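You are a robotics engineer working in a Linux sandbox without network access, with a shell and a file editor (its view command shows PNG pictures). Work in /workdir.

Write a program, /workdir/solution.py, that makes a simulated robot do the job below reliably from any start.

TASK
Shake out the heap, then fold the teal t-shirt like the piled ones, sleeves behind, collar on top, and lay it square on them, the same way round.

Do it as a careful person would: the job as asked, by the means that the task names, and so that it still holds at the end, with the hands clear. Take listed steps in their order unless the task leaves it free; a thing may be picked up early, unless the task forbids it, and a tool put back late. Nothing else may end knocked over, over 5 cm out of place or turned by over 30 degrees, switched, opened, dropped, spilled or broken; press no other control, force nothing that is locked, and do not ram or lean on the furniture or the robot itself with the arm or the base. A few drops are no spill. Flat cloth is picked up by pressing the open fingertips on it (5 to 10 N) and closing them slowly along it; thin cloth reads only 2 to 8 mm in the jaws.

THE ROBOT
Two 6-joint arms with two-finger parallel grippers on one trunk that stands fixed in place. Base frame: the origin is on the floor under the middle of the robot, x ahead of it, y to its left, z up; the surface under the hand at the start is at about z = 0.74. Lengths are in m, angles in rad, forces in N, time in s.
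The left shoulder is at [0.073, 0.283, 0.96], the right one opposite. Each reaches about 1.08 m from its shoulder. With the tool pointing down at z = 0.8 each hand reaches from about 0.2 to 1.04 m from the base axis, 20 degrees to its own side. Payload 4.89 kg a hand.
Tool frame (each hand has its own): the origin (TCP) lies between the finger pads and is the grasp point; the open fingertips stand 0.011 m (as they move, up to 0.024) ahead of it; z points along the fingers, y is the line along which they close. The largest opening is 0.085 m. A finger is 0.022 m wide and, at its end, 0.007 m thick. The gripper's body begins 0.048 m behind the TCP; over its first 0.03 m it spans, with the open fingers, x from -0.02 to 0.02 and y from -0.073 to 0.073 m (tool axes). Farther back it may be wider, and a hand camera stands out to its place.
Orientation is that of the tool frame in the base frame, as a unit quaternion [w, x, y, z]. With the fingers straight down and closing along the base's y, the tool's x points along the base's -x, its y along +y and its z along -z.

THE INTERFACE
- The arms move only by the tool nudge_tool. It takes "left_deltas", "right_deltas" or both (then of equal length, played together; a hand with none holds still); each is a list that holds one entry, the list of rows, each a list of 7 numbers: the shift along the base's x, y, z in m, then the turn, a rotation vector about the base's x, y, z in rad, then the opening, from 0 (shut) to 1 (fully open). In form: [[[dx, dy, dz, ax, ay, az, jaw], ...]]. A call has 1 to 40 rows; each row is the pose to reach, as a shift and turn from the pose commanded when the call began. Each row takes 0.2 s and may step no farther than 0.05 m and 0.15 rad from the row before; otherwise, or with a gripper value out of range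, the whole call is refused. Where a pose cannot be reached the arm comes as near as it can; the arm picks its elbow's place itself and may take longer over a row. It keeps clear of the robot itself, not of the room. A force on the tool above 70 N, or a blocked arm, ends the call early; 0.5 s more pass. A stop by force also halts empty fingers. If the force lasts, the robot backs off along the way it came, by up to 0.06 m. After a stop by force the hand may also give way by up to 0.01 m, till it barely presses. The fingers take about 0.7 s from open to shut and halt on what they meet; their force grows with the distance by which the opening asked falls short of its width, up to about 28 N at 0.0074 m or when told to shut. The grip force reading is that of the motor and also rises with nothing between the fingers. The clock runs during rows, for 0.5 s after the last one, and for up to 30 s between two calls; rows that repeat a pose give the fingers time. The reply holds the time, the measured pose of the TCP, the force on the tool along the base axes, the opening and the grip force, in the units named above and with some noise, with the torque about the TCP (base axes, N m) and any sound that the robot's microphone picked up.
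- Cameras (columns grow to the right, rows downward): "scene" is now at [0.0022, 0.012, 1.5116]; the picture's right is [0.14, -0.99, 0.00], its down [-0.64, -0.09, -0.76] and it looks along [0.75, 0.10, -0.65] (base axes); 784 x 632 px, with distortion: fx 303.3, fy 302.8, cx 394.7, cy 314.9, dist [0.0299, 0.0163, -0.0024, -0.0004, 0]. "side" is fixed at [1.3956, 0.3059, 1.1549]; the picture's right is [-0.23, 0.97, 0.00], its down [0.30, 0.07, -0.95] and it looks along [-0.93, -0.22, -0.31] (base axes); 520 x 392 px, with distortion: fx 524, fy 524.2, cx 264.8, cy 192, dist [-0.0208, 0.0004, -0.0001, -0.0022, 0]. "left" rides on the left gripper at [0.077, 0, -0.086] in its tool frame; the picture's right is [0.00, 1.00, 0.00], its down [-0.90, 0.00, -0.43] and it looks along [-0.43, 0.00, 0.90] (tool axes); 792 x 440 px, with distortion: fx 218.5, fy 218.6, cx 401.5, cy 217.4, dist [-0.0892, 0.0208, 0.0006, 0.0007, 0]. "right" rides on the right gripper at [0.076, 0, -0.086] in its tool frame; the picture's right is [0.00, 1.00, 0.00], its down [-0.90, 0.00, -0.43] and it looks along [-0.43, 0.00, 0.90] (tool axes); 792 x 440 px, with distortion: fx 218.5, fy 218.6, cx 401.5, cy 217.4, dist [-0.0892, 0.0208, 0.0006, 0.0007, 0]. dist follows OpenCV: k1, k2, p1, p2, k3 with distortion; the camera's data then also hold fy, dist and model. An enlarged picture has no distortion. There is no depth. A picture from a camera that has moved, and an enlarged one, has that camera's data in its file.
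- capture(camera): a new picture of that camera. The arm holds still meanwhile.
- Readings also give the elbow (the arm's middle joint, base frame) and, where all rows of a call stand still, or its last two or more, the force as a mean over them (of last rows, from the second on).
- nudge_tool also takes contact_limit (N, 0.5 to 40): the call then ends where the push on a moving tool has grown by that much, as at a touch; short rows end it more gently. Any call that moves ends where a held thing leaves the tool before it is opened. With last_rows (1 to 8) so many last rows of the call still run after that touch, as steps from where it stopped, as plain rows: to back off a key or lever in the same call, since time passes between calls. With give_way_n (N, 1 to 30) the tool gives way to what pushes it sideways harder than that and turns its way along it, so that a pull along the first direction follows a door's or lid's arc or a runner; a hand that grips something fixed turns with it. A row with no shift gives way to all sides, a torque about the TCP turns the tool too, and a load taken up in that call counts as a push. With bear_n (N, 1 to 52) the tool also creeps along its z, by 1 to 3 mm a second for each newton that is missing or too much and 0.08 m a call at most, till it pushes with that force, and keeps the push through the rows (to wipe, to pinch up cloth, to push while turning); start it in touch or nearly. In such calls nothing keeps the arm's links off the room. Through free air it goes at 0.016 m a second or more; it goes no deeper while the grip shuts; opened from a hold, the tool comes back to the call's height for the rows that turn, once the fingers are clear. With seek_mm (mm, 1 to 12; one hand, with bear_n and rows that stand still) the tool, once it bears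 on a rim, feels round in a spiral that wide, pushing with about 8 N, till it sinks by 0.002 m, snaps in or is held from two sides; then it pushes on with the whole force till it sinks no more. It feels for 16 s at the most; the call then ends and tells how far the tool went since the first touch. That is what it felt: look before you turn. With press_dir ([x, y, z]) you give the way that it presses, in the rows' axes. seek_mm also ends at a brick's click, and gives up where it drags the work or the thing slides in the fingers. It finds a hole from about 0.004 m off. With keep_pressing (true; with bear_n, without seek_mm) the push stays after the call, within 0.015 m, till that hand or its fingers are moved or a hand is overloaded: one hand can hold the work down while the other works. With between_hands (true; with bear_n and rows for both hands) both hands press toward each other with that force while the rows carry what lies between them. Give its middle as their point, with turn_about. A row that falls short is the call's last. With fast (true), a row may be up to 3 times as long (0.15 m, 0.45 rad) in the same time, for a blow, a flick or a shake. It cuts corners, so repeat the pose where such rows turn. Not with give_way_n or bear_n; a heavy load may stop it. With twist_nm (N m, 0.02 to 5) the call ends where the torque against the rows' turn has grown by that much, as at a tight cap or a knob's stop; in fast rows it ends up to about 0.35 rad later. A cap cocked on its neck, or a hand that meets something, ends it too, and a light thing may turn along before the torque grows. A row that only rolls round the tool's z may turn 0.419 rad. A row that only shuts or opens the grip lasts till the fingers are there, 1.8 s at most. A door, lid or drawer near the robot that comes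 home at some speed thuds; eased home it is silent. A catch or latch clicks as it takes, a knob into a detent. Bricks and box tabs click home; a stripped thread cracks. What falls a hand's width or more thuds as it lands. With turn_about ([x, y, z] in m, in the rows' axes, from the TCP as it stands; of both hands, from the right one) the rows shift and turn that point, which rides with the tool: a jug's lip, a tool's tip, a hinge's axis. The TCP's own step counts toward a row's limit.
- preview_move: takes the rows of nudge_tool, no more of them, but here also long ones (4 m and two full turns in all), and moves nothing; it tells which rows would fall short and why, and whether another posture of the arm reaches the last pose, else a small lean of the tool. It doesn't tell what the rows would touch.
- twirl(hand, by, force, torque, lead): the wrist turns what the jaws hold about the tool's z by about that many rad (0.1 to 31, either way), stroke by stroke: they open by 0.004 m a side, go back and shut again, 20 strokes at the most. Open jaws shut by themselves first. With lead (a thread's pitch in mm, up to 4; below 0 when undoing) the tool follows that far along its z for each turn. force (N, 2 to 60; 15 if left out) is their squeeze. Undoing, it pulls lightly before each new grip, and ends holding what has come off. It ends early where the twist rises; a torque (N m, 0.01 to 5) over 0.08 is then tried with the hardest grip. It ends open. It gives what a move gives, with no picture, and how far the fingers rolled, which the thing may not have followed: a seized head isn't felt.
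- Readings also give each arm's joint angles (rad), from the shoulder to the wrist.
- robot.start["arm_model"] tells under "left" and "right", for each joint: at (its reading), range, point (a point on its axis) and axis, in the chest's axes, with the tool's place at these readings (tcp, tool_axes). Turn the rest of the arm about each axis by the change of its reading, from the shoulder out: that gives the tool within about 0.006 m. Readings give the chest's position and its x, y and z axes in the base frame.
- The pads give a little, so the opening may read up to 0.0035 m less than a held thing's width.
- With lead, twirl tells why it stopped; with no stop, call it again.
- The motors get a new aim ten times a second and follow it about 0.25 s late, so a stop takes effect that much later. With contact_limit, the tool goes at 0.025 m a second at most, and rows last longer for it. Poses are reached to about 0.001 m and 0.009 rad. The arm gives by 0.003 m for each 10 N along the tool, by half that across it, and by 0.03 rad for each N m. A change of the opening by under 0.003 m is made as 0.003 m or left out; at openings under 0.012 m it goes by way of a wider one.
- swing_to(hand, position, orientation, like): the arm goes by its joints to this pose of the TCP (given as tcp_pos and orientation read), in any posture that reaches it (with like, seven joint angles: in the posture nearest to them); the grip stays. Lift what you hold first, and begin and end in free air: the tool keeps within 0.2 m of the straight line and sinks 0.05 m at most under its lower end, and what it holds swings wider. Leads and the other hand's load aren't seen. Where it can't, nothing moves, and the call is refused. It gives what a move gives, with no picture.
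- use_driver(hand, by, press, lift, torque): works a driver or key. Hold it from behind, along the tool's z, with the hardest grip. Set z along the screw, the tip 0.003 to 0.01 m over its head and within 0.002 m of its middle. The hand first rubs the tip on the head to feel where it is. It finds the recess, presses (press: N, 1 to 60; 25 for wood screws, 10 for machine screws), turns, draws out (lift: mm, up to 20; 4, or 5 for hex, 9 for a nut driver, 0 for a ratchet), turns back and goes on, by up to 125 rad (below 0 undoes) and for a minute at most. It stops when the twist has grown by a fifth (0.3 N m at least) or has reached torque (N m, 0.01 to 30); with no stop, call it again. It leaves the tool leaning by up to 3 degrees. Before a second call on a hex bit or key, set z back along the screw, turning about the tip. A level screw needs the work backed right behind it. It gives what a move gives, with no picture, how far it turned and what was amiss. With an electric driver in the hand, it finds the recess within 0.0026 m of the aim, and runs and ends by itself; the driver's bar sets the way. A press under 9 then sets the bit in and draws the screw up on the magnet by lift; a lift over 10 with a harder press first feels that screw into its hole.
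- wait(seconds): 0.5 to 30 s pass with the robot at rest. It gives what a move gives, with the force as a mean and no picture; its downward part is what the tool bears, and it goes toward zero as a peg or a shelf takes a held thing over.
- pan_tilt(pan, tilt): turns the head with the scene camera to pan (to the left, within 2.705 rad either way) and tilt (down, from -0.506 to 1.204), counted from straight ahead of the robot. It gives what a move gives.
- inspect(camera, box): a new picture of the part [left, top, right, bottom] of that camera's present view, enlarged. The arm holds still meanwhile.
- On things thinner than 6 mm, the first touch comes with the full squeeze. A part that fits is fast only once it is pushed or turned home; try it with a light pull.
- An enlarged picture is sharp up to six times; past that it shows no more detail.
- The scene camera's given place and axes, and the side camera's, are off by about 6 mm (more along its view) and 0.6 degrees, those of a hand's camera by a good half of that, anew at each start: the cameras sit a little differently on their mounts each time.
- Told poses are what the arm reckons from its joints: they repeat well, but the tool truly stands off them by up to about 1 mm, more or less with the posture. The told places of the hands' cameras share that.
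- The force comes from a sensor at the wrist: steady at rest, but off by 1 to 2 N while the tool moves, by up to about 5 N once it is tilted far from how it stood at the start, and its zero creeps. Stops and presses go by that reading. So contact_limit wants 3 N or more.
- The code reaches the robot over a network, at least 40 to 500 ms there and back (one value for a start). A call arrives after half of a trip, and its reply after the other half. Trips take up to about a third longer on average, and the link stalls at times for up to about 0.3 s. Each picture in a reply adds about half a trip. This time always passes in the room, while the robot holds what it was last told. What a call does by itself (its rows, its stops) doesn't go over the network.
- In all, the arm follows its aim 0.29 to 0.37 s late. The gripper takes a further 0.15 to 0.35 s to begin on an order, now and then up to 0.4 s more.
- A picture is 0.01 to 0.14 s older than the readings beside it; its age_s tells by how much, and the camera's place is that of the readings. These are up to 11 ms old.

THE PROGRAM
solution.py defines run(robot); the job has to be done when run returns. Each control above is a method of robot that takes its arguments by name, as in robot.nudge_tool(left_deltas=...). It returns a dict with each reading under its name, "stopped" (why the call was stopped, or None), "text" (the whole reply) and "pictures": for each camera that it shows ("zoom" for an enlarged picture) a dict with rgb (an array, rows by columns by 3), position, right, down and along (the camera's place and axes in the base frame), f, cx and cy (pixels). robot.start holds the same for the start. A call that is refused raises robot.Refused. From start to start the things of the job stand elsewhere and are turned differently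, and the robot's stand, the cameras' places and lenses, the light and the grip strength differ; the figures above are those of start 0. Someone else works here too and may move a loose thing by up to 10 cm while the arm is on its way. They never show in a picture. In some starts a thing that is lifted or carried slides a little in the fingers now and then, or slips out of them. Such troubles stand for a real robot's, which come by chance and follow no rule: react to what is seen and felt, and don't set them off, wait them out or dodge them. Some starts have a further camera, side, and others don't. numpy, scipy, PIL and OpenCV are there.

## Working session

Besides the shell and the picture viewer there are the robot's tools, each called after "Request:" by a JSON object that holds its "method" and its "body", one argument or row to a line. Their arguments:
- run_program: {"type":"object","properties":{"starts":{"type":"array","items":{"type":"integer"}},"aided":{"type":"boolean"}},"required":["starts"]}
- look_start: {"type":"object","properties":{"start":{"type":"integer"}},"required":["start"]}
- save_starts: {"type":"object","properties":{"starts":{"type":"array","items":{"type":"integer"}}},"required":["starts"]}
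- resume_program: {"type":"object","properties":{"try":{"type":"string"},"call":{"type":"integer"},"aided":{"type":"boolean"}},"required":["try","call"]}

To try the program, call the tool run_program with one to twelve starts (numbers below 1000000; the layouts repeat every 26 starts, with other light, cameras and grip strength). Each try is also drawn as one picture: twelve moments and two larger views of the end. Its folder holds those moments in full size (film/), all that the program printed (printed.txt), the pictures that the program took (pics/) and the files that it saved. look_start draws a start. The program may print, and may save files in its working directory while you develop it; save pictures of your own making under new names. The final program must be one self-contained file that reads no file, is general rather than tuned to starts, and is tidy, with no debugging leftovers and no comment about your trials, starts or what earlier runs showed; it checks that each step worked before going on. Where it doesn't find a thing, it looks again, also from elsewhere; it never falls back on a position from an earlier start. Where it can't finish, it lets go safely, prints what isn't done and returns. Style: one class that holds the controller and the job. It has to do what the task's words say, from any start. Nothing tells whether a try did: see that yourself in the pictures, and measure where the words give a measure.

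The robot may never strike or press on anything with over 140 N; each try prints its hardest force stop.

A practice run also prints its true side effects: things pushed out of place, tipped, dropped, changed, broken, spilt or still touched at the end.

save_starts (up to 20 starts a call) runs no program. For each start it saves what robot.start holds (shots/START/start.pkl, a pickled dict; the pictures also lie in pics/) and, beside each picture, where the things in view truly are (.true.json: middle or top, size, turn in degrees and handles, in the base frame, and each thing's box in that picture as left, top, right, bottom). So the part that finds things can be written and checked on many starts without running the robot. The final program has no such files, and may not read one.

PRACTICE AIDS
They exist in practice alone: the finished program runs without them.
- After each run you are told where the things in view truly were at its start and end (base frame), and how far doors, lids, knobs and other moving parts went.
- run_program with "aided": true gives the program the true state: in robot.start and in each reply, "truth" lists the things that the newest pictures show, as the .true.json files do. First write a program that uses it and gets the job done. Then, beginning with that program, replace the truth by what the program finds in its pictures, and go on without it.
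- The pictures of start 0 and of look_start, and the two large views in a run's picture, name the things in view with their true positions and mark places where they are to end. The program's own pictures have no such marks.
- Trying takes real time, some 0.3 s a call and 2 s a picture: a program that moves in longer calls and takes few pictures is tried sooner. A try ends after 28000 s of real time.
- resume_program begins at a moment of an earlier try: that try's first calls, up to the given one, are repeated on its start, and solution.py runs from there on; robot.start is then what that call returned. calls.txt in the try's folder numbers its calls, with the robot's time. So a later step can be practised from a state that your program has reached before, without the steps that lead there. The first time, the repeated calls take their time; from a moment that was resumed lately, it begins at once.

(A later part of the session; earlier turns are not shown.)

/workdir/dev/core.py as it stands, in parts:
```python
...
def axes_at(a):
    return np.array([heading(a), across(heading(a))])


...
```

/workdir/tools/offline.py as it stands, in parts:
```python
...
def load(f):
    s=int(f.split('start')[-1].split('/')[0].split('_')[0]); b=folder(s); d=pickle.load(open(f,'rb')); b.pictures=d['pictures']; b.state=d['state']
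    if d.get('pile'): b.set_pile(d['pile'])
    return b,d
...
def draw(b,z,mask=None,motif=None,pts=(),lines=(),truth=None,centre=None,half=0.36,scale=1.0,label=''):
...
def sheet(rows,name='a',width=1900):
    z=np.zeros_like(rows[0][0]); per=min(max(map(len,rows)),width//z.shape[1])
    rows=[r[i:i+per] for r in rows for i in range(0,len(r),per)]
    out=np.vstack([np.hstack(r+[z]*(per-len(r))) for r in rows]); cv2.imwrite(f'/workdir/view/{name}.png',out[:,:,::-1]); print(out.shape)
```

View /workdir/view/a1.png

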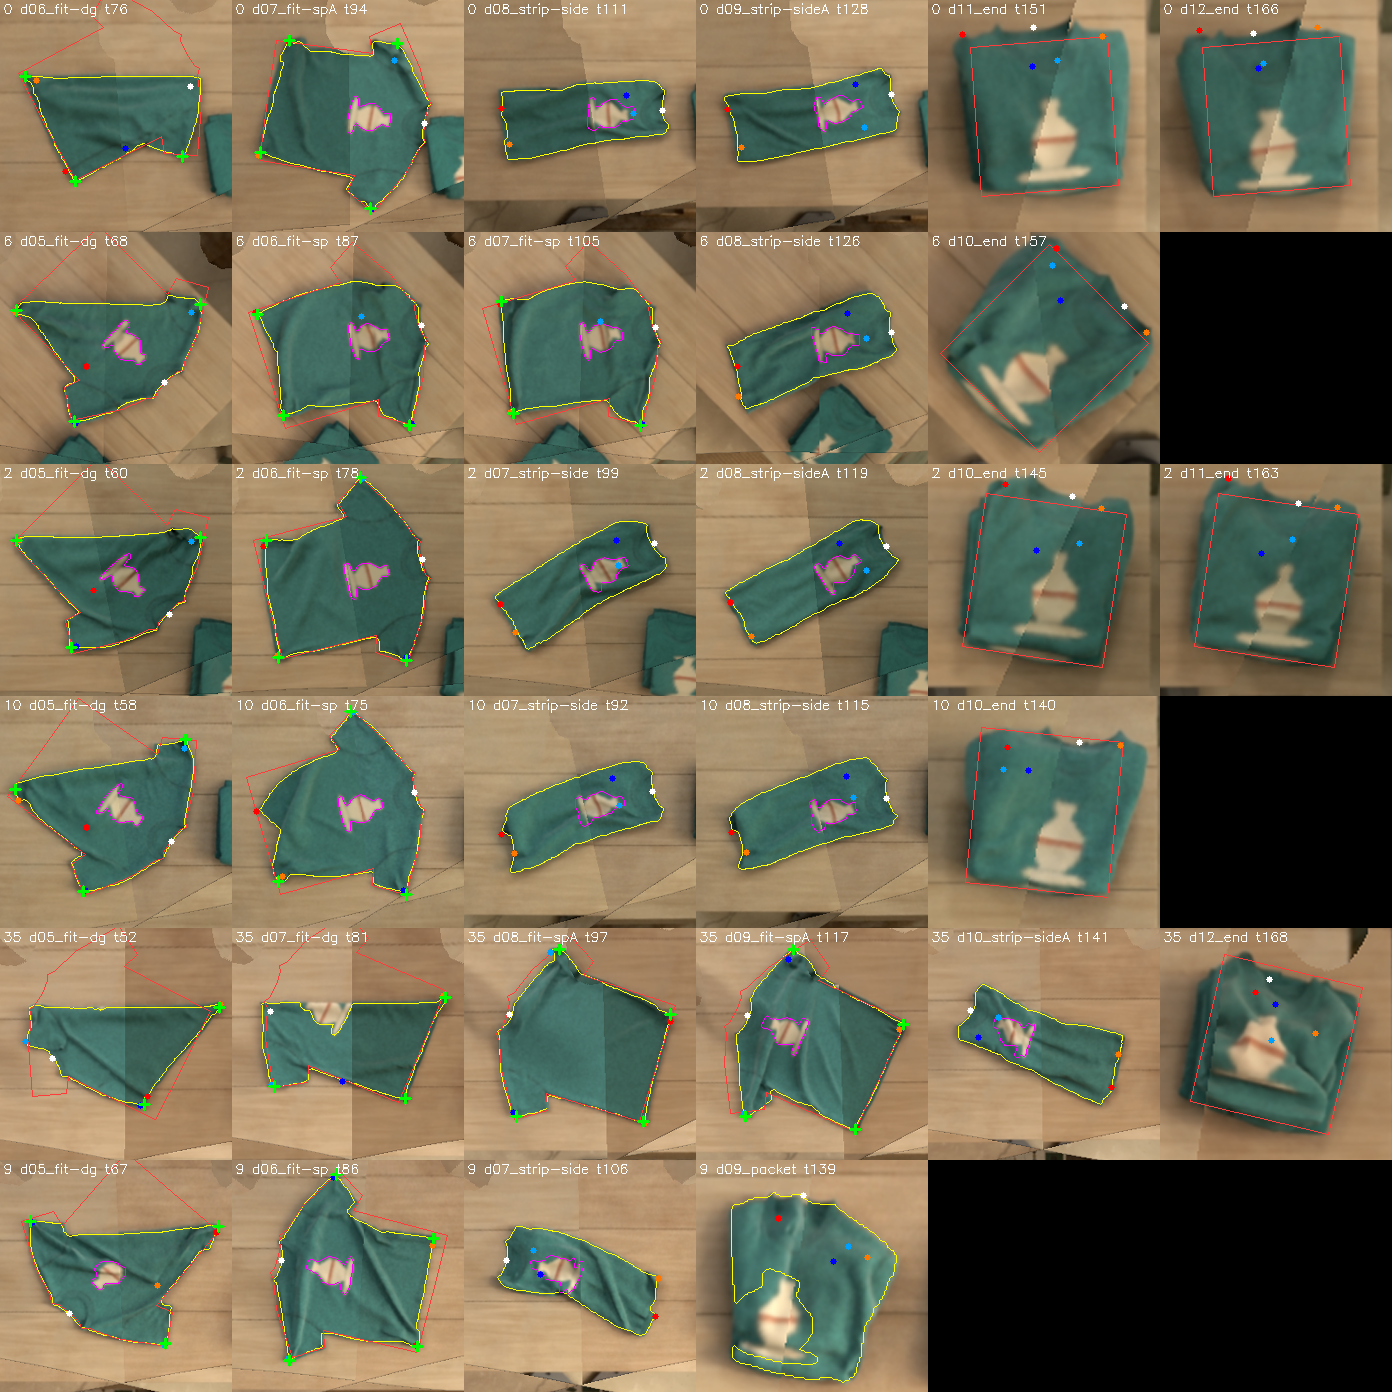

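View /workdir/view/a2.png

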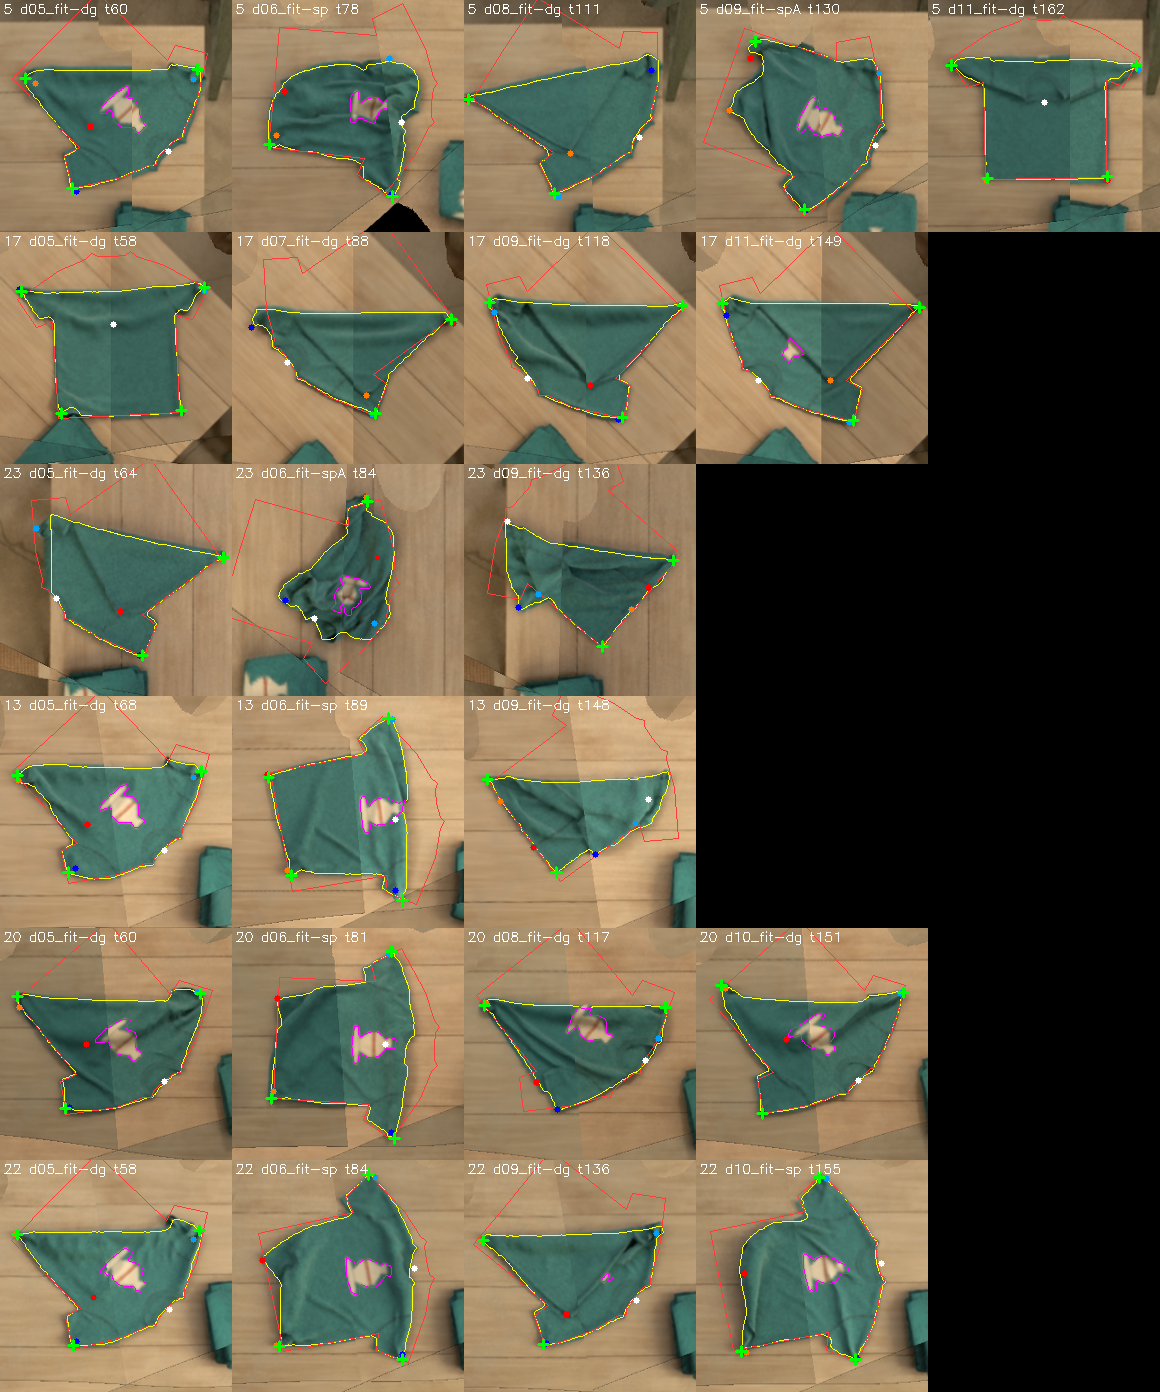

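```bash
cd /workdir/runs; for s in 0 6 2 10 35; do echo "=== $s"; grep -E '^end|truth end|truth pile|^pile' 007_start$s/log.txt | cut -c1-420; done; cd ../tools; python - <<'E'
from offline import *
b,d=load('/workdir/runs/007_start2/d11_end.pkl')
for t in d['truth']: print(t)
E
ls ../runs/007_start2 ../runs/007_start2/film; cat ../runs/007_start23/log.txt | grep -n -B3 -A6 -i 'force' | cut -c1-300 | head -60
```

```text
=== 0
pile {'middle': [0.667, -0.176], 'width': 0.196, 'length': 0.214, 'turn': 0.083, 'filled': 0.992, 'z': 0.771, 'top': 0.781}
   truth pile open 0.18 [[0.767, 0.169, 0.742], [0.849, 0.164, 0.741], [0.829, 0.04, 0.741], [0.807, 0.227, 0.743]] [0.915, 0.062, 0.742] top 0.869 corners [[0.759, 0.238, 0.743], [0.817, 0.028, 0.749], [0.928, 0.051, 0.744], [0.905, 0.209, 0.75]]
   truth pile [([0.67, -0.169, 0.771], -85.0), ([0.683, -0.161, 0.75], -88.0)]
pile {'middle': [0.667, -0.176], 'width': 0.195, 'length': 0.212, 'turn': 0.077, 'filled': 0.993, 'z': 0.771, 'top': 0.781}
   truth pile open 0.5 [[0.731, 0.486, 0.742], [0.625, 0.445, 0.742], [0.802, 0.121, 0.741], [0.68, 0.095, 0.749]] [0.775, 0.019, 0.742] top 0.767 corners [[0.577, 0.46, 0.749], [0.666, 0.008, 0.742], [0.843, 0.048, 0.762], [0.77, 0.492, 0.75]]
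   truth pile [([0.67, -0.169, 0.771], -85.0), ([0.683, -0.161, 0.75], -88.0)]
end {'shift': [0.009, -0.015], 'jut': [[0.024, 0.018], [-0.001, 0.028]]}
   truth end open 0.29 [[0.784, -0.06, 0.789], [0.781, -0.259, 0.786], [0.738, -0.159, 0.786], [0.746, -0.195, 0.799]] [0.794, -0.16, 0.781] top 0.821 corners [[0.562, -0.1, 0.803], [0.577, -0.284, 0.8], [0.788, -0.283, 0.802], [0.773, -0.045, 0.782]]
   truth pile [([0.67, -0.169, 0.771], -85.0), ([0.683, -0.161, 0.75], -88.0)]
end {'shift': [0.002, 0.003], 'jut': [[0.022, 0.036], [-0.003, 0.019]]}
   truth end open 0.3 [[0.79, -0.067, 0.777], [0.794, -0.235, 0.794], [0.736, -0.151, 0.788], [0.743, -0.158, 0.797]] [0.785, -0.144, 0.788] top 0.817 corners [[0.553, -0.082, 0.797], [0.572, -0.269, 0.793], [0.772, -0.284, 0.81], [0.786, -0.048, 0.783]]
   truth pile [([0.67, -0.169, 0.771], -85.0), ([0.682, -0.161, 0.75], -88.0)]
=== 6
pile {'middle': [0.529, 0.073], 'width': 0.199, 'length': 0.219, 'turn': -0.785, 'filled': 0.987, 'z': 0.772, 'top': 0.782}
   truth pile open 0.18 [[0.806, 0.244, 0.742], [0.876, 0.201, 0.741], [0.8, 0.102, 0.741], [0.869, 0.277, 0.743]] [0.886, 0.08, 0.742] top 0.869 corners [[0.832, 0.309, 0.743], [0.784, 0.097, 0.75], [0.892, 0.064, 0.744], [0.947, 0.215, 0.75]]
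   truth pile [([0.53, 0.075, 0.771], -132.0), ([0.541, 0.073, 0.75], -135.0)]
pile {'middle': [0.529, 0.073], 'width': 0.199, 'length': 0.219, 'turn': -0.785, 'filled': 0.988, 'z': 0.772, 'top': 0.782}
   truth pile open 0.51 [[0.731, 0.351, 0.742], [0.644, 0.349, 0.749], [0.88, 0.038, 0.75], [0.808, -0.014, 0.741]] [0.827, -0.085, 0.742] top 0.777 corners [[0.602, 0.327, 0.76], [0.777, -0.104, 0.755], [0.94, -0.028, 0.75], [0.796, 0.387, 0.749]]
   truth pile [([0.53, 0.075, 0.771], -132.0), ([0.541, 0.073, 0.75], -135.0)]
end {'shift': [0.007, -0.007], 'jut': [[0.026, 0.026], [-0.004, 0.021]]}
   truth end open 0.3 [[0.671, 0.056, 0.785], [0.552, -0.072, 0.783], [0.597, 0.05, 0.79], [0.647, 0.062, 0.8]] [0.589, -0.04, 0.79] top 0.825 corners [[0.4, 0.078, 0.798], [0.531, -0.079, 0.785], [0.686, 0.09, 0.794], [0.534, 0.212, 0.796]]
   truth pile [([0.53, 0.075, 0.771], -132.0), ([0.541, 0.073, 0.75], -135.0)]
=== 2
pile {'middle': [0.473, -0.215], 'width': 0.201, 'length': 0.22, 'turn': -0.155, 'filled': 0.991, 'z': 0.768, 'top': 0.778}
   truth pile open 0.18 [[0.626, 0.106, 0.742], [0.708, 0.112, 0.741], [0.703, -0.013, 0.741], [0.658, 0.17, 0.743]] [0.786, 0.019, 0.742] top 0.869 corners [[0.609, 0.174, 0.743], [0.693, -0.027, 0.75], [0.8, 0.01, 0.744], [0.758, 0.164, 0.75]]
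   truth pile [([0.472, -0.213, 0.771], -97.0), ([0.482, -0.216, 0.75], -100.0)]
pile {'middle': [0.473, -0.215], 'width': 0.201, 'length': 0.22, 'turn': -0.155, 'filled': 0.991, 'z': 0.768, 'top': 0.778}
   truth pile open 0.48 [[0.663, 0.31, 0.742], [0.565, 0.252, 0.742], [0.831, 0.003, 0.741], [0.753, -0.075, 0.754]] [0.822, -0.133, 0.742] top 0.767 corners [[0.539, 0.24, 0.749], [0.775, -0.166, 0.75], [0.894, -0.092, 0.741], [0.692, 0.323, 0.751]]
   truth pile [([0.472, -0.213, 0.771], -97.0), ([0.482, -0.216, 0.75], -100.0)]
end {'shift': [0.015, -0.009], 'jut': [[0.035, 0.005], [-0.002, 0.014]]}
   truth end open 0.26 [[0.61, -0.159, 0.795], [0.575, -0.295, 0.782], [0.516, -0.204, 0.794], [0.525, -0.264, 0.809]] [0.593, -0.254, 0.783] top 0.821 corners [[0.365, -0.288, 0.796], [0.582, -0.332, 0.799], [0.605, -0.139, 0.796], [0.391, -0.113, 0.791]]
   truth pile [([0.472, -0.213, 0.771], -97.0), ([0.482, -0.216, 0.75], -100.0)]
end {'shift': [-0.001, -0.002], 'jut': [[0.024, 0.019], [-0.001, 0.006]]}
   truth end open 0.27 [[0.618, -0.147, 0.79], [0.576, -0.301, 0.787], [0.512, -0.193, 0.794], [0.531, -0.237, 0.807]] [0.583, -0.246, 0.791] top 0.823 corners [[0.361, -0.282, 0.801], [0.567, -0.325, 0.809], [0.617, -0.136, 0.787], [0.388, -0.097, 0.797]]
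   truth pile [([0.472, -0.213, 0.771], -97.0), ([0.482, -0.216, 0.75], -100.0)]
=== 10
pile {'middle': [0.662, -0.156], 'width': 0.202, 'length': 0.221, 'turn': -0.088, 'filled': 0.992, 'z': 0.771, 'top': 0.781}
   truth pile open 0.18 [[0.598, 0.158, 0.742], [0.679, 0.17, 0.741], [0.685, 0.045, 0.741], [0.625, 0.223, 0.743]] [0.764, 0.084, 0.742] top 0.869 corners [[0.576, 0.224, 0.743], [0.675, 0.031, 0.75], [0.779, 0.076, 0.744], [0.708, 0.232, 0.752]]
   truth pile [([0.663, -0.155, 0.771], -95.0), ([0.672, -0.156, 0.75], -97.0)]
pile {'middle': [0.662, -0.156], 'width': 0.202, 'length': 0.221, 'turn': -0.103, 'filled': 0.992, 'z': 0.771, 'top': 0.781}
   truth pile open 0.5 [[0.579, 0.498, 0.747], [0.524, 0.456, 0.745], [0.74, 0.171, 0.756], [0.679, 0.153, 0.744]] [0.677, 0.057, 0.742] top 0.78 corners [[0.475, 0.482, 0.752], [0.602, 0.039, 0.749], [0.79, 0.114, 0.748], [0.616, 0.516, 0.747]]
   truth pile [([0.663, -0.155, 0.771], -95.0), ([0.672, -0.156, 0.75], -97.0)]
end {'shift': [0.007, -0.006], 'jut': [[0.013, 0.018], [-0.002, 0.035]]}
   truth end open 0.28 [[0.754, -0.103, 0.804], [0.757, -0.264, 0.777], [0.722, -0.134, 0.81], [0.723, -0.098, 0.818]] [0.762, -0.206, 0.786] top 0.831 corners [[0.549, -0.246, 0.8], [0.743, -0.3, 0.799], [0.756, -0.04, 0.795], [0.579, -0.041, 0.797]]
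   truth pile [([0.663, -0.155, 0.771], -95.0), ([0.672, -0.156, 0.75], -97.0)]
=== 35
pile {'middle': [0.69, -0.491], 'width': 0.202, 'length': 0.214, 'turn': -0.222, 'filled': 0.994, 'z': 0.772, 'top': 0.782}
   truth pile open 0.18 [[0.802, -0.201, 0.742], [0.883, -0.206, 0.741], [0.862, -0.329, 0.741], [0.842, -0.142, 0.743]] [0.948, -0.308, 0.742] top 0.869 corners [[0.794, -0.131, 0.743], [0.85, -0.341, 0.749], [0.961, -0.319, 0.744], [0.925, -0.151, 0.752]]
   truth pile [([0.693, -0.492, 0.771], -102.0), ([0.702, -0.495, 0.75], -105.0)]
pile {'middle': [0.69, -0.491], 'width': 0.201, 'length': 0.215, 'turn': -0.229, 'filled': 0.993, 'z': 0.772, 'top': 0.782}
   truth pile open 0.45 [[0.652, -0.184, 0.742], [0.745, -0.205, 0.742], [0.795, 0.192, 0.751], [0.852, 0.135, 0.741]] [0.871, 0.215, 0.742] top 0.781 corners [[0.603, -0.154, 0.752], [0.801, -0.218, 0.749], [0.949, 0.18, 0.751], [0.789, 0.251, 0.746]]
   truth pile [([0.693, -0.492, 0.771], -102.0), ([0.702, -0.495, 0.75], -105.0)]
end {'shift': [0.015, -0.007], 'jut': [[0.005, 0.005], [0.006, 0.006]]}
   truth end open 0.22 [[0.764, -0.461, 0.789], [0.706, -0.547, 0.785], [0.747, -0.49, 0.783], [0.696, -0.484, 0.786]] [0.783, -0.481, 0.783] top 0.85 corners [[0.579, -0.553, 0.825], [0.734, -0.598, 0.788], [0.81, -0.416, 0.782], [0.63, -0.382, 0.795]]
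   truth pile [([0.692, -0.492, 0.771], -102.0), ([0.702, -0.495, 0.75], -105.0)]
{'name': 'teal t-shirt', 'centre': [0.48, -0.212, 0.796], 'corners': [[0.361, -0.282, 0.801], [0.567, -0.325, 0.809], [0.617, -0.136, 0.787], [0.388, -0.097, 0.797]], 'top_z': 0.823, 'own_corners': [[0.618, -0.147, 0.79], [0.576, -0.301, 0.787], [0.512, -0.193, 0.794], [0.531, -0.237, 0.807]], 'lies_open': 0.27, 'neck': [0.583, -0.246, 0.791]}
{'name': 'folded teal t-shirt', 'centre': [0.472, -0.213, 0.771], 'size': [0.215, 0.244, 0.021], 'yaw': -97.0, 'tilt': 0, 'foot_top_z': [0.761, 0.781]}
{'name': 'folded teal t-shirt', 'centre': [0.482, -0.216, 0.75], 'size': [0.215, 0.244, 0.021], 'yaw': -100.0, 'tilt': 0, 'foot_top_z': [0.738, 0.762]}
../runs/007_start2:
c07_strip-side_side.png
c08_strip-sideA_side.png
c10_end_side.png
c11_end_side.png
calls.txt
d01_pile.pkl
d02_heap.pkl
d03_line.pkl
d04_line.pkl
d05_fit-dg.pkl
d06_fit-sp.pkl
d07_strip-side.pkl
d08_strip-sideA.pkl
d09_pile.pkl
d10_end.pkl
d11_end.pkl
film
film.png
log.txt
pics
printed.txt
solution.py
table.npz

../runs/007_start2/film:
00_0s.png
01_7s.png
02_16s.png
03_35s.png
04_50s.png
05_68s.png
06_79s.png
07_100s.png
08_115s.png
09_139s.png
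10_159s.png
11_173s.png
4-  [10] nudge n=6  cpu 0.3 real 4 t=9.8 l [0.598, 0.311, 1.14] w0.0851 F[0, 0, 1] | r [0.419, -0.203, 0.829] w0.0 F[0, 0, 1]
5-  [11] nudge n=10 {'contact_limit': 3.0} cpu 0.0 real 5 t=12.6 l [0.598, 0.311, 1.14] w0.0851 F[1, 0, 0] | r [0.417, -0.203, 0.801] w0.0 F[0, 0, 6]
6-      ! stops so far: 1, the hardest at 70 N
7:      ! stopped in row 10 (right hand): the force on the tool passed its limit at 70 N (the readings are from after the stop); the commanded pose is now the measured one
8-  [12] nudge n=2  cpu 0.0 real 4 t=13.9 l [0.599, 0.31, 1.14] w0.0851 F[1, 0, 0] | r [0.418, -0.204, 0.948] w0.0 F[0, 0, 0]
9-      ! stops so far: 1, the hardest at 70 N
10-pile {'middle': [0.422, -0.208], 'width': 0.198, 'length': 0.224, 'turn': -1.571, 'filled': 0.998, 'z': 0.768, 'top': 0.778}
11-   truth pile open 0.18 [[0.753, -0.334, 0.742], [0.744, -0.416, 0.741], [0.621, -0.389, 0.741], [0.81, -0.377, 0.743]] [0.638, -0.476, 0.742] top 0.869 corners [[0.823, -0.33, 0.743], [0.61, -0.376, 0.75], [0.627, -0.488, 0.744], [0.796, -0.46, 0.752]]
12-   truth pile [([0.425, -0.207, 0.771], -177.0), ([0.431, -0.217, 0.75], -180.0)]
13-  [13] nudge n=5  cpu 0.2 real 3 t=16.2 l [0.688, -0.178, 1.139] w0.0851 F[1, -1, 1] | r [0.655, -0.549, 1.14] w0.0851 F[1, 0, 0]
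```

```bash
cd /workdir/tools; cat crop.py; python crop.py ../runs/007_start2/c11_end_side.png ../runs/007_start0/c12_end_side.png ../runs/007_start6/c10_end_side.png ../runs/007_start10/c10_end_side.png ../runs/007_start2/d11_end.pkl ../runs/007_start0/d12_end.pkl ../runs/007_start6/d10_end.pkl ../runs/007_start10/d10_end.pkl; ls ../runs/007_start*/c*
```

```text
from offline import *
# crop.py files... : crops round the teal cloth, enlarged
def crop(rgb,size=380,pad=25):
    r,g,b=np.moveaxis(rgb.astype(float)+1,-1,0); t=((g>1.25*r)&(b>1.0*r)&(g>0.99*b)&(g>25)).astype(np.uint8); t=cv2.morphologyEx(t,cv2.MORPH_OPEN,np.ones((5,5),np.uint8))
    n,l,st,_=cv2.connectedComponentsWithStats(cv2.dilate(t,np.ones((15,15),np.uint8))); k=1+st[1:,4].argmax(); x,y,w,h=st[k,:4]; s=max(w,h)/2+pad; cx,cy=x+w/2,y+h/2
    M=np.array([[size/2/s,0,size/2-cx*size/2/s],[0,size/2/s,size/2-cy*size/2/s]]); return (255*(cv2.warpAffine(rgb,M,(size,size),flags=cv2.INTER_CUBIC)/255.)**0.75).astype(np.uint8)
if __name__=='__main__':
    ims=[]
    for f in sys.argv[1:]:
        for rgb in ([p['rgb'] for c,p in pickle.load(open(f,'rb'))['pictures'].items() if c!='scene'] if f.endswith('pkl') else [cv2.imread(f)[:,:,::-1]]):
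            im=crop(rgb); cv2.putText(im,f.split('start')[-1],(3,13),0,.45,(255,255,255),1); ims.append(im)
    sheet([ims])
(1140, 1900, 3)
../runs/007_start0/c08_strip-side_side.png
../runs/007_start0/c09_strip-sideA_side.png
../runs/007_start0/c11_end_side.png
../runs/007_start0/c12_end_side.png
../runs/007_start0/calls.txt
../runs/007_start10/c07_strip-side_side.png
../runs/007_start10/c08_strip-side_side.png
../runs/007_start10/c10_end_side.png
../runs/007_start10/calls.txt
../runs/007_start13/calls.txt
../runs/007_start17/calls.txt
../runs/007_start2/c07_strip-side_side.png
../runs/007_start2/c08_strip-sideA_side.png
../runs/007_start2/c10_end_side.png
../runs/007_start2/c11_end_side.png
../runs/007_start2/calls.txt
../runs/007_start20/calls.txt
../runs/007_start22/calls.txt
../runs/007_start23/calls.txt
../runs/007_start35/c10_strip-sideA_side.png
../runs/007_start35/c12_end_side.png
../runs/007_start35/calls.txt
../runs/007_start5/calls.txt
../runs/007_start6/c08_strip-side_side.png
../runs/007_start6/c10_end_side.png
../runs/007_start6/calls.txt
../runs/007_start9/c07_strip-side_side.png
../runs/007_start9/calls.txt
```

View /workdir/runs/007_start2/film.png

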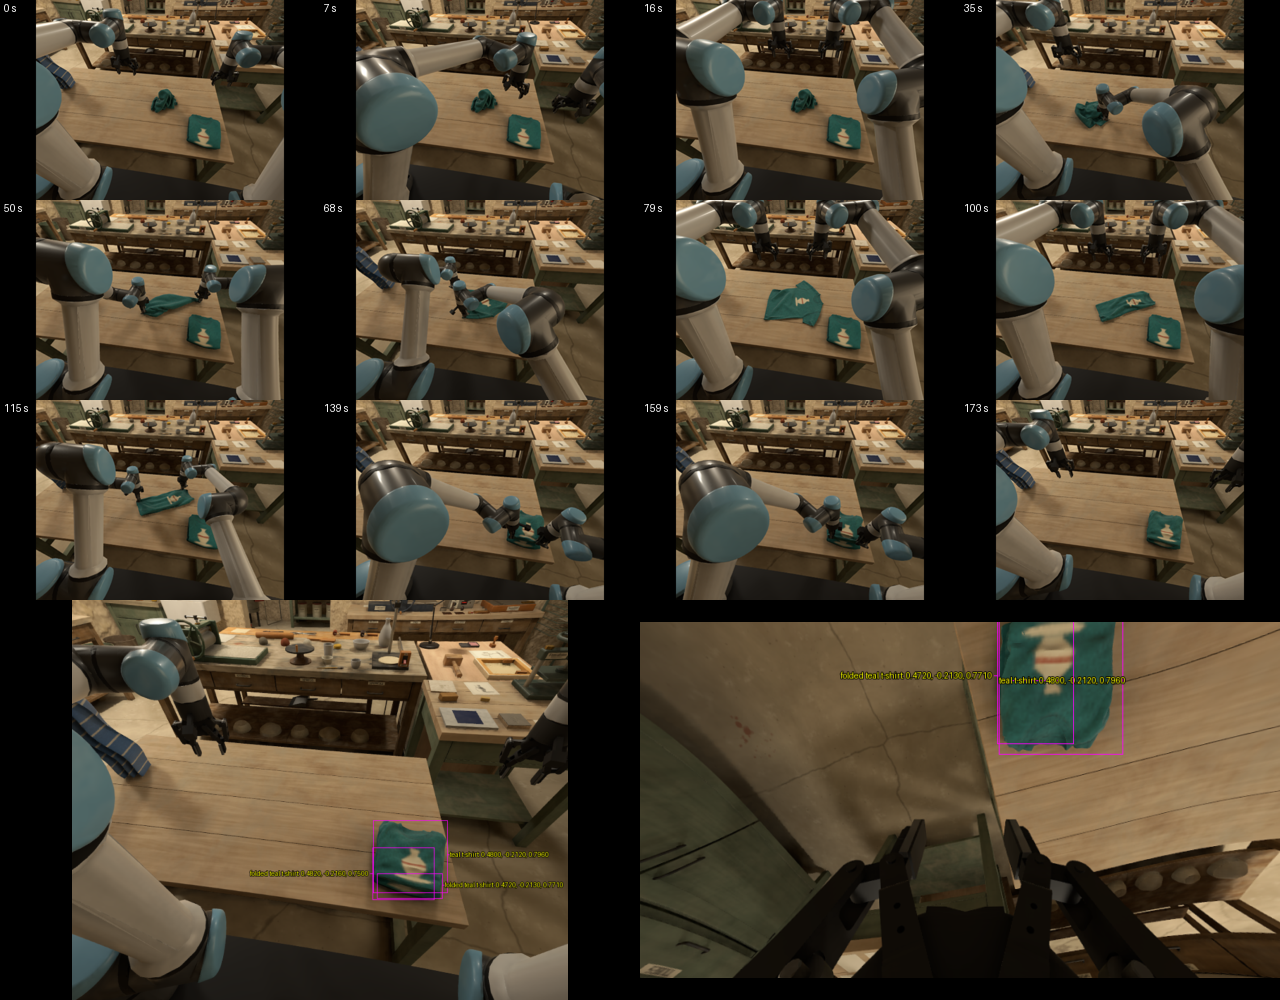

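View /workdir/view/a.png

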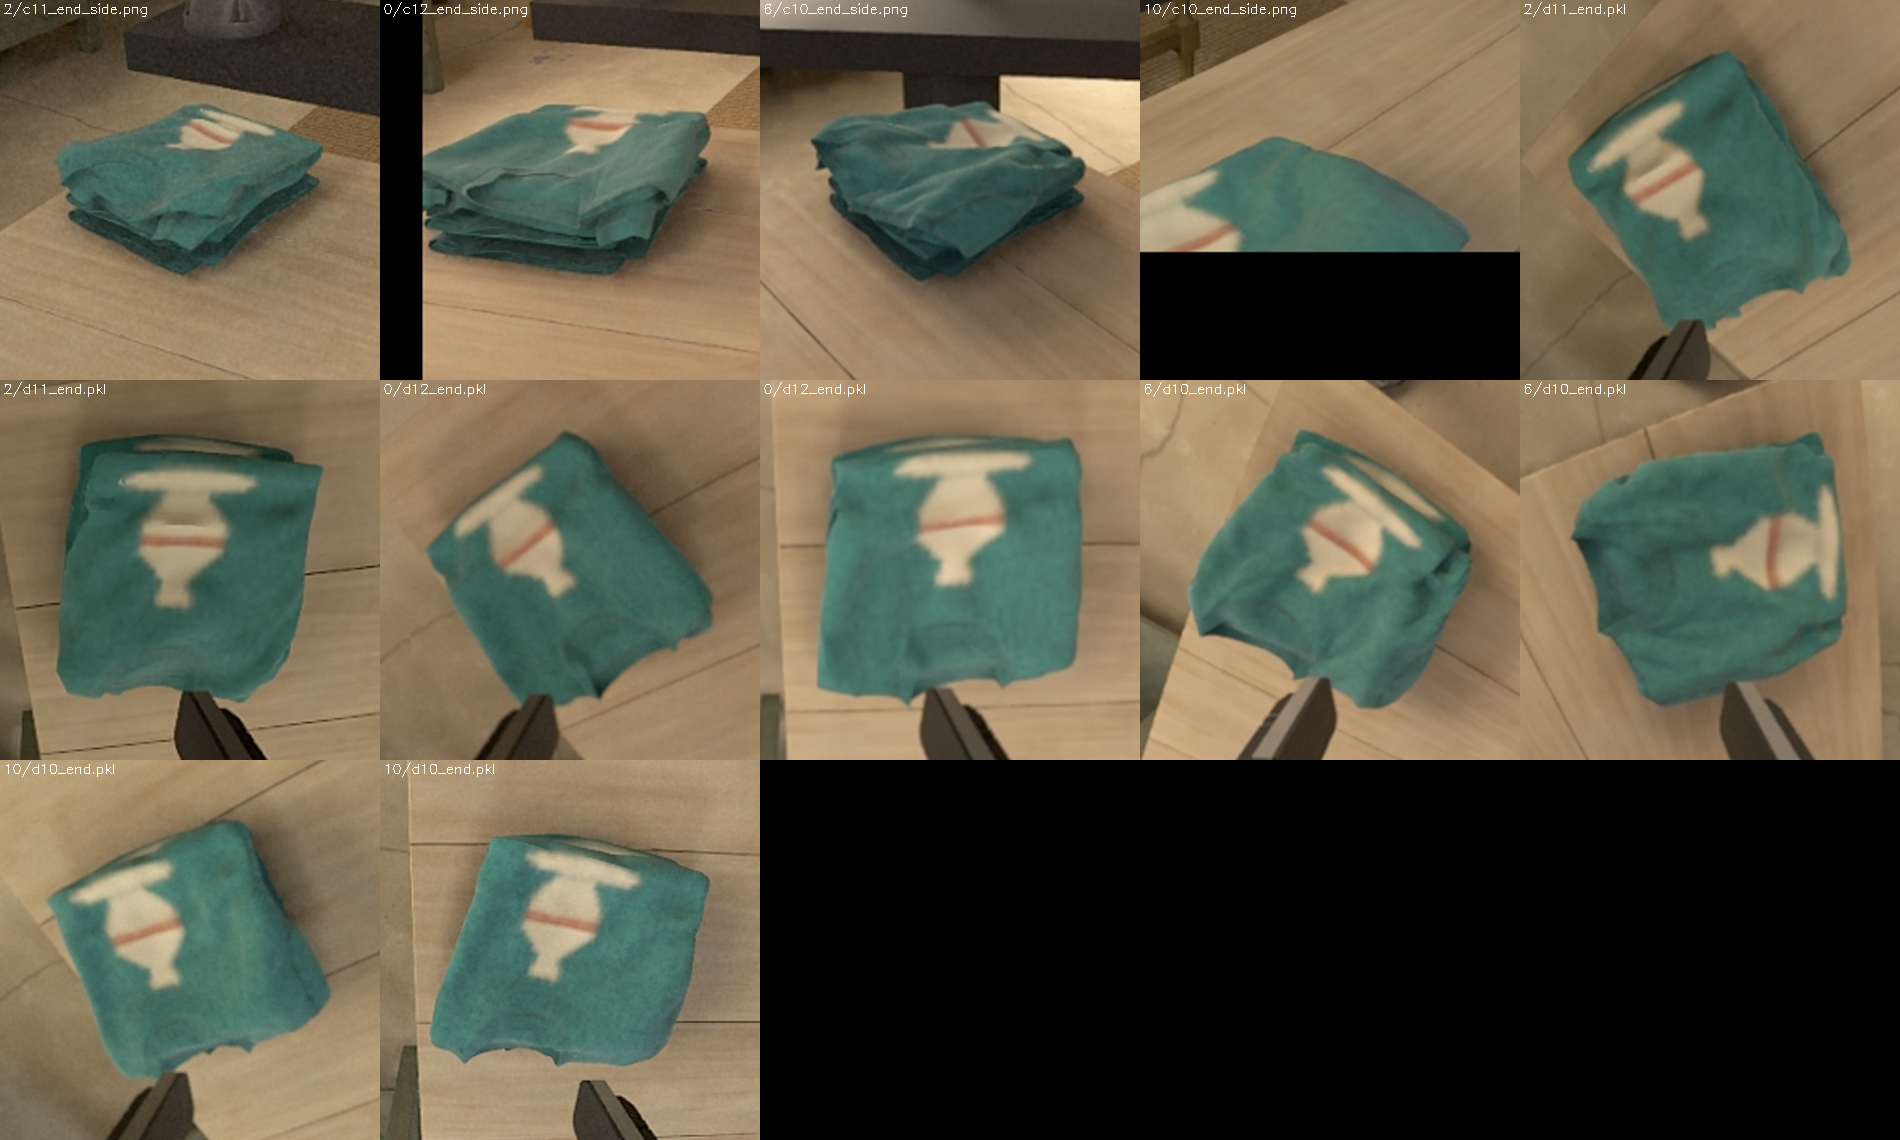

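```bash
cd /workdir/tools; cat t_end.py; ls ../runs/00[56]*/d*end*.pkl ../runs/00[56]*/d*packet*.pkl 2>/dev/null | wc -l; cat > t_pack.py <<'E'
from offline import *
# t_pack.py globs... : packet measures in the true pile's axes
ims=[]
for f in [f for g in sys.argv[1:] for f in sorted(glob.glob(g))]:
    b,d=load(f)
    if not d.get('pile') or not d['truth']: continue
    P=[t for t in d['truth'] if t['name'].startswith('folded')]; S=[t for t in d['truth'] if t['name']=='teal t-shirt']
    if not P or not S: continue
    P=max(P,key=lambda t:t['centre'][2]); S=S[0]; c=np.array(P['centre'][:2]); A=axes_at(np.radians(P['yaw']+90))
    loc=lambda p:(np.array(p)[...,:2]-c)@A.T
    cs=loc(S['corners']); cs=cs[np.argsort(cs[:,0])]; fold=cs[:2][np.argsort(cs[:2,1])]; op=cs[2:][np.argsort(cs[2:,1])]; own=loc(S['own_corners'])
    if np.abs(cs).max()>0.2: continue
    mm=lambda a:np.round(np.array(a)*1000).astype(int).tolist()
    print(f.split('runs/')[1][:-4].replace('start',''),'fold',mm(fold),'open',mm(op),'W',mm([np.ptp(fold[:,1]),np.ptp(op[:,1])]),'L',mm(np.ptp(cs[:,0])),'hem',mm(own[:2]),'slv',mm(own[2:]),'neck',mm(loc(S['neck'])),'top',mm(S['top_z']-0.781))
    ims.append(draw(b,0.795,lines=[c+np.array([[1,1],[1,-1],[-1,-1],[-1,1]])*[.122,.1075]@A],truth=d['truth'],centre=c,half=0.18,scale=2.2,label=f.split('runs/')[1][:-4].replace('start','')))
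    n=ims[-1].shape[0]; im=cv2.warpAffine(ims[-1],cv2.getRotationMatrix2D((n/2,n/2),-(P['yaw']+90),1),(n,n)); cv2.putText(im,f.split('runs/')[1][:-4].replace('start',''),(3,n-5),0,.5,(255,255,0),1); ims[-1]=im
sheet([ims])
E
python t_pack.py '../runs/00[567]*/d*end*.pkl'; grep -h '^strip' ../runs/006*/log.txt | sed -e "s/'mark.*'collar'/'collar'/" | cut -c1-250 | head -40
```

```text
from offline import *
for f in sorted(sum((glob.glob(a) for a in sys.argv[1:]),[])):
    b,d=load(f); b.look=lambda *a,**k:None
    print(f[-26:],b.level_of(b.pile['middle'],0.76,0.85).round(3),b.pile['top'].round(3),b.on_pile(dict(collar=0.175,offset=0.0)))
8
005_0/d10_end fold [[-101, -157], [-92, 129]] open [[68, -176], [137, 159]] W [287, 335] L 238 hem [[37, -6], [118, 148]] slv [[55, -162], [146, 103]] neck [1, -123] top 26
005_12/d11_end fold [[-142, -81], [-145, 88]] open [[65, -112], [72, 113]] W [169, 224] L 217 hem [[83, 73], [77, -38]] slv [[-7, 63], [-16, -19]] neck [61, 15] top 35
005_13/d11_end fold [[-77, -64], [-76, 74]] open [[129, -120], [119, 155]] W [139, 275] L 206 hem [[131, 103], [116, -83]] slv [[138, -58], [143, 48]] neck [171, 22] top 45
005_19/d09_end fold [[-74, -52], [-63, 89]] open [[128, -97], [160, 106]] W [141, 203] L 234 hem [[15, -10], [139, 52]] slv [[115, -96], [151, 99]] neck [68, -10] top 54
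005_22/d11_end fold [[-98, -68], [-99, 99]] open [[111, -113], [119, 111]] W [167, 224] L 218 hem [[130, 58], [121, -81]] slv [[70, 52], [65, -51]] neck [125, 13] top 47
006_25/d13_end fold [[-136, -107], [-123, 130]] open [[89, -125], [102, 113]] W [237, 238] L 238 hem [[80, 70], [93, -117]] slv [[12, -21], [37, 29]] neck [104, -4] top 33
007_0/d11_end fold [[-103, -106], [-102, 78]] open [[108, -124], [113, 115]] W [185, 238] L 216 hem [[123, 99], [103, -99]] slv [[69, 4], [73, -33]] neck [124, -2] top 40
007_0/d12_end fold [[-106, -91], [-109, 97]] open [[92, -123], [126, 110]] W [188, 234] L 235 hem [[128, 91], [118, -77]] slv [[67, 12], [74, 5]] neck [117, 15] top 36
007_10/d10_end fold [[-106, -101], [-94, 106]] open [[92, -137], [83, 123]] W [207, 260] L 198 hem [[86, 60], [103, -100]] slv [[57, 26], [55, 62]] neck [103, -42] top 50
007_2/d10_end fold [[-97, -87], [-93, 89]] open [[124, -105], [123, 90]] W [177, 194] L 221 hem [[130, 70], [112, -69]] slv [[43, 14], [59, -44]] neck [125, -26] top 40
007_2/d11_end fold [[-102, -82], [-98, 105]] open [[108, -100], [135, 94]] W [187, 194] L 236 hem [[137, 83], [114, -75]] slv [[37, 25], [61, -17]] neck [114, -19] top 42
007_35/d12_end fold [[-98, -83], [-84, 95]] open [[63, -95], [100, 99]] W [178, 194] L 197 hem [[64, 45], [25, -51]] slv [[53, 13], [2, 9]] neck [87, 30] top 69
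007_6/d10_end fold [[-99, -85], [-89, 104]] open [[104, -114], [106, 116]] W [189, 229] L 205 hem [[117, 80], [115, -95]] slv [[67, 26], [96, 69]] neck [121, -46] top 44
(948, 1896, 3)
strip {'collar': 0.172, 'hem': -0.292, 'edges': {1: ([-0.004,  0.088]), -1: ([ 0.006, -0.108])}, 'widths': [0.195, 0.199], 'ragged': 0.013, 'offset': 0.01}
strip {'collar': 0.168, 'hem': -0.309, 'edges': {1: ([-0.034,  0.106]), -1: ([ 0.008, -0.128])}, 'widths': [0.228, 0.246], 'ragged': 0.007, 'offset': 0.011}
```

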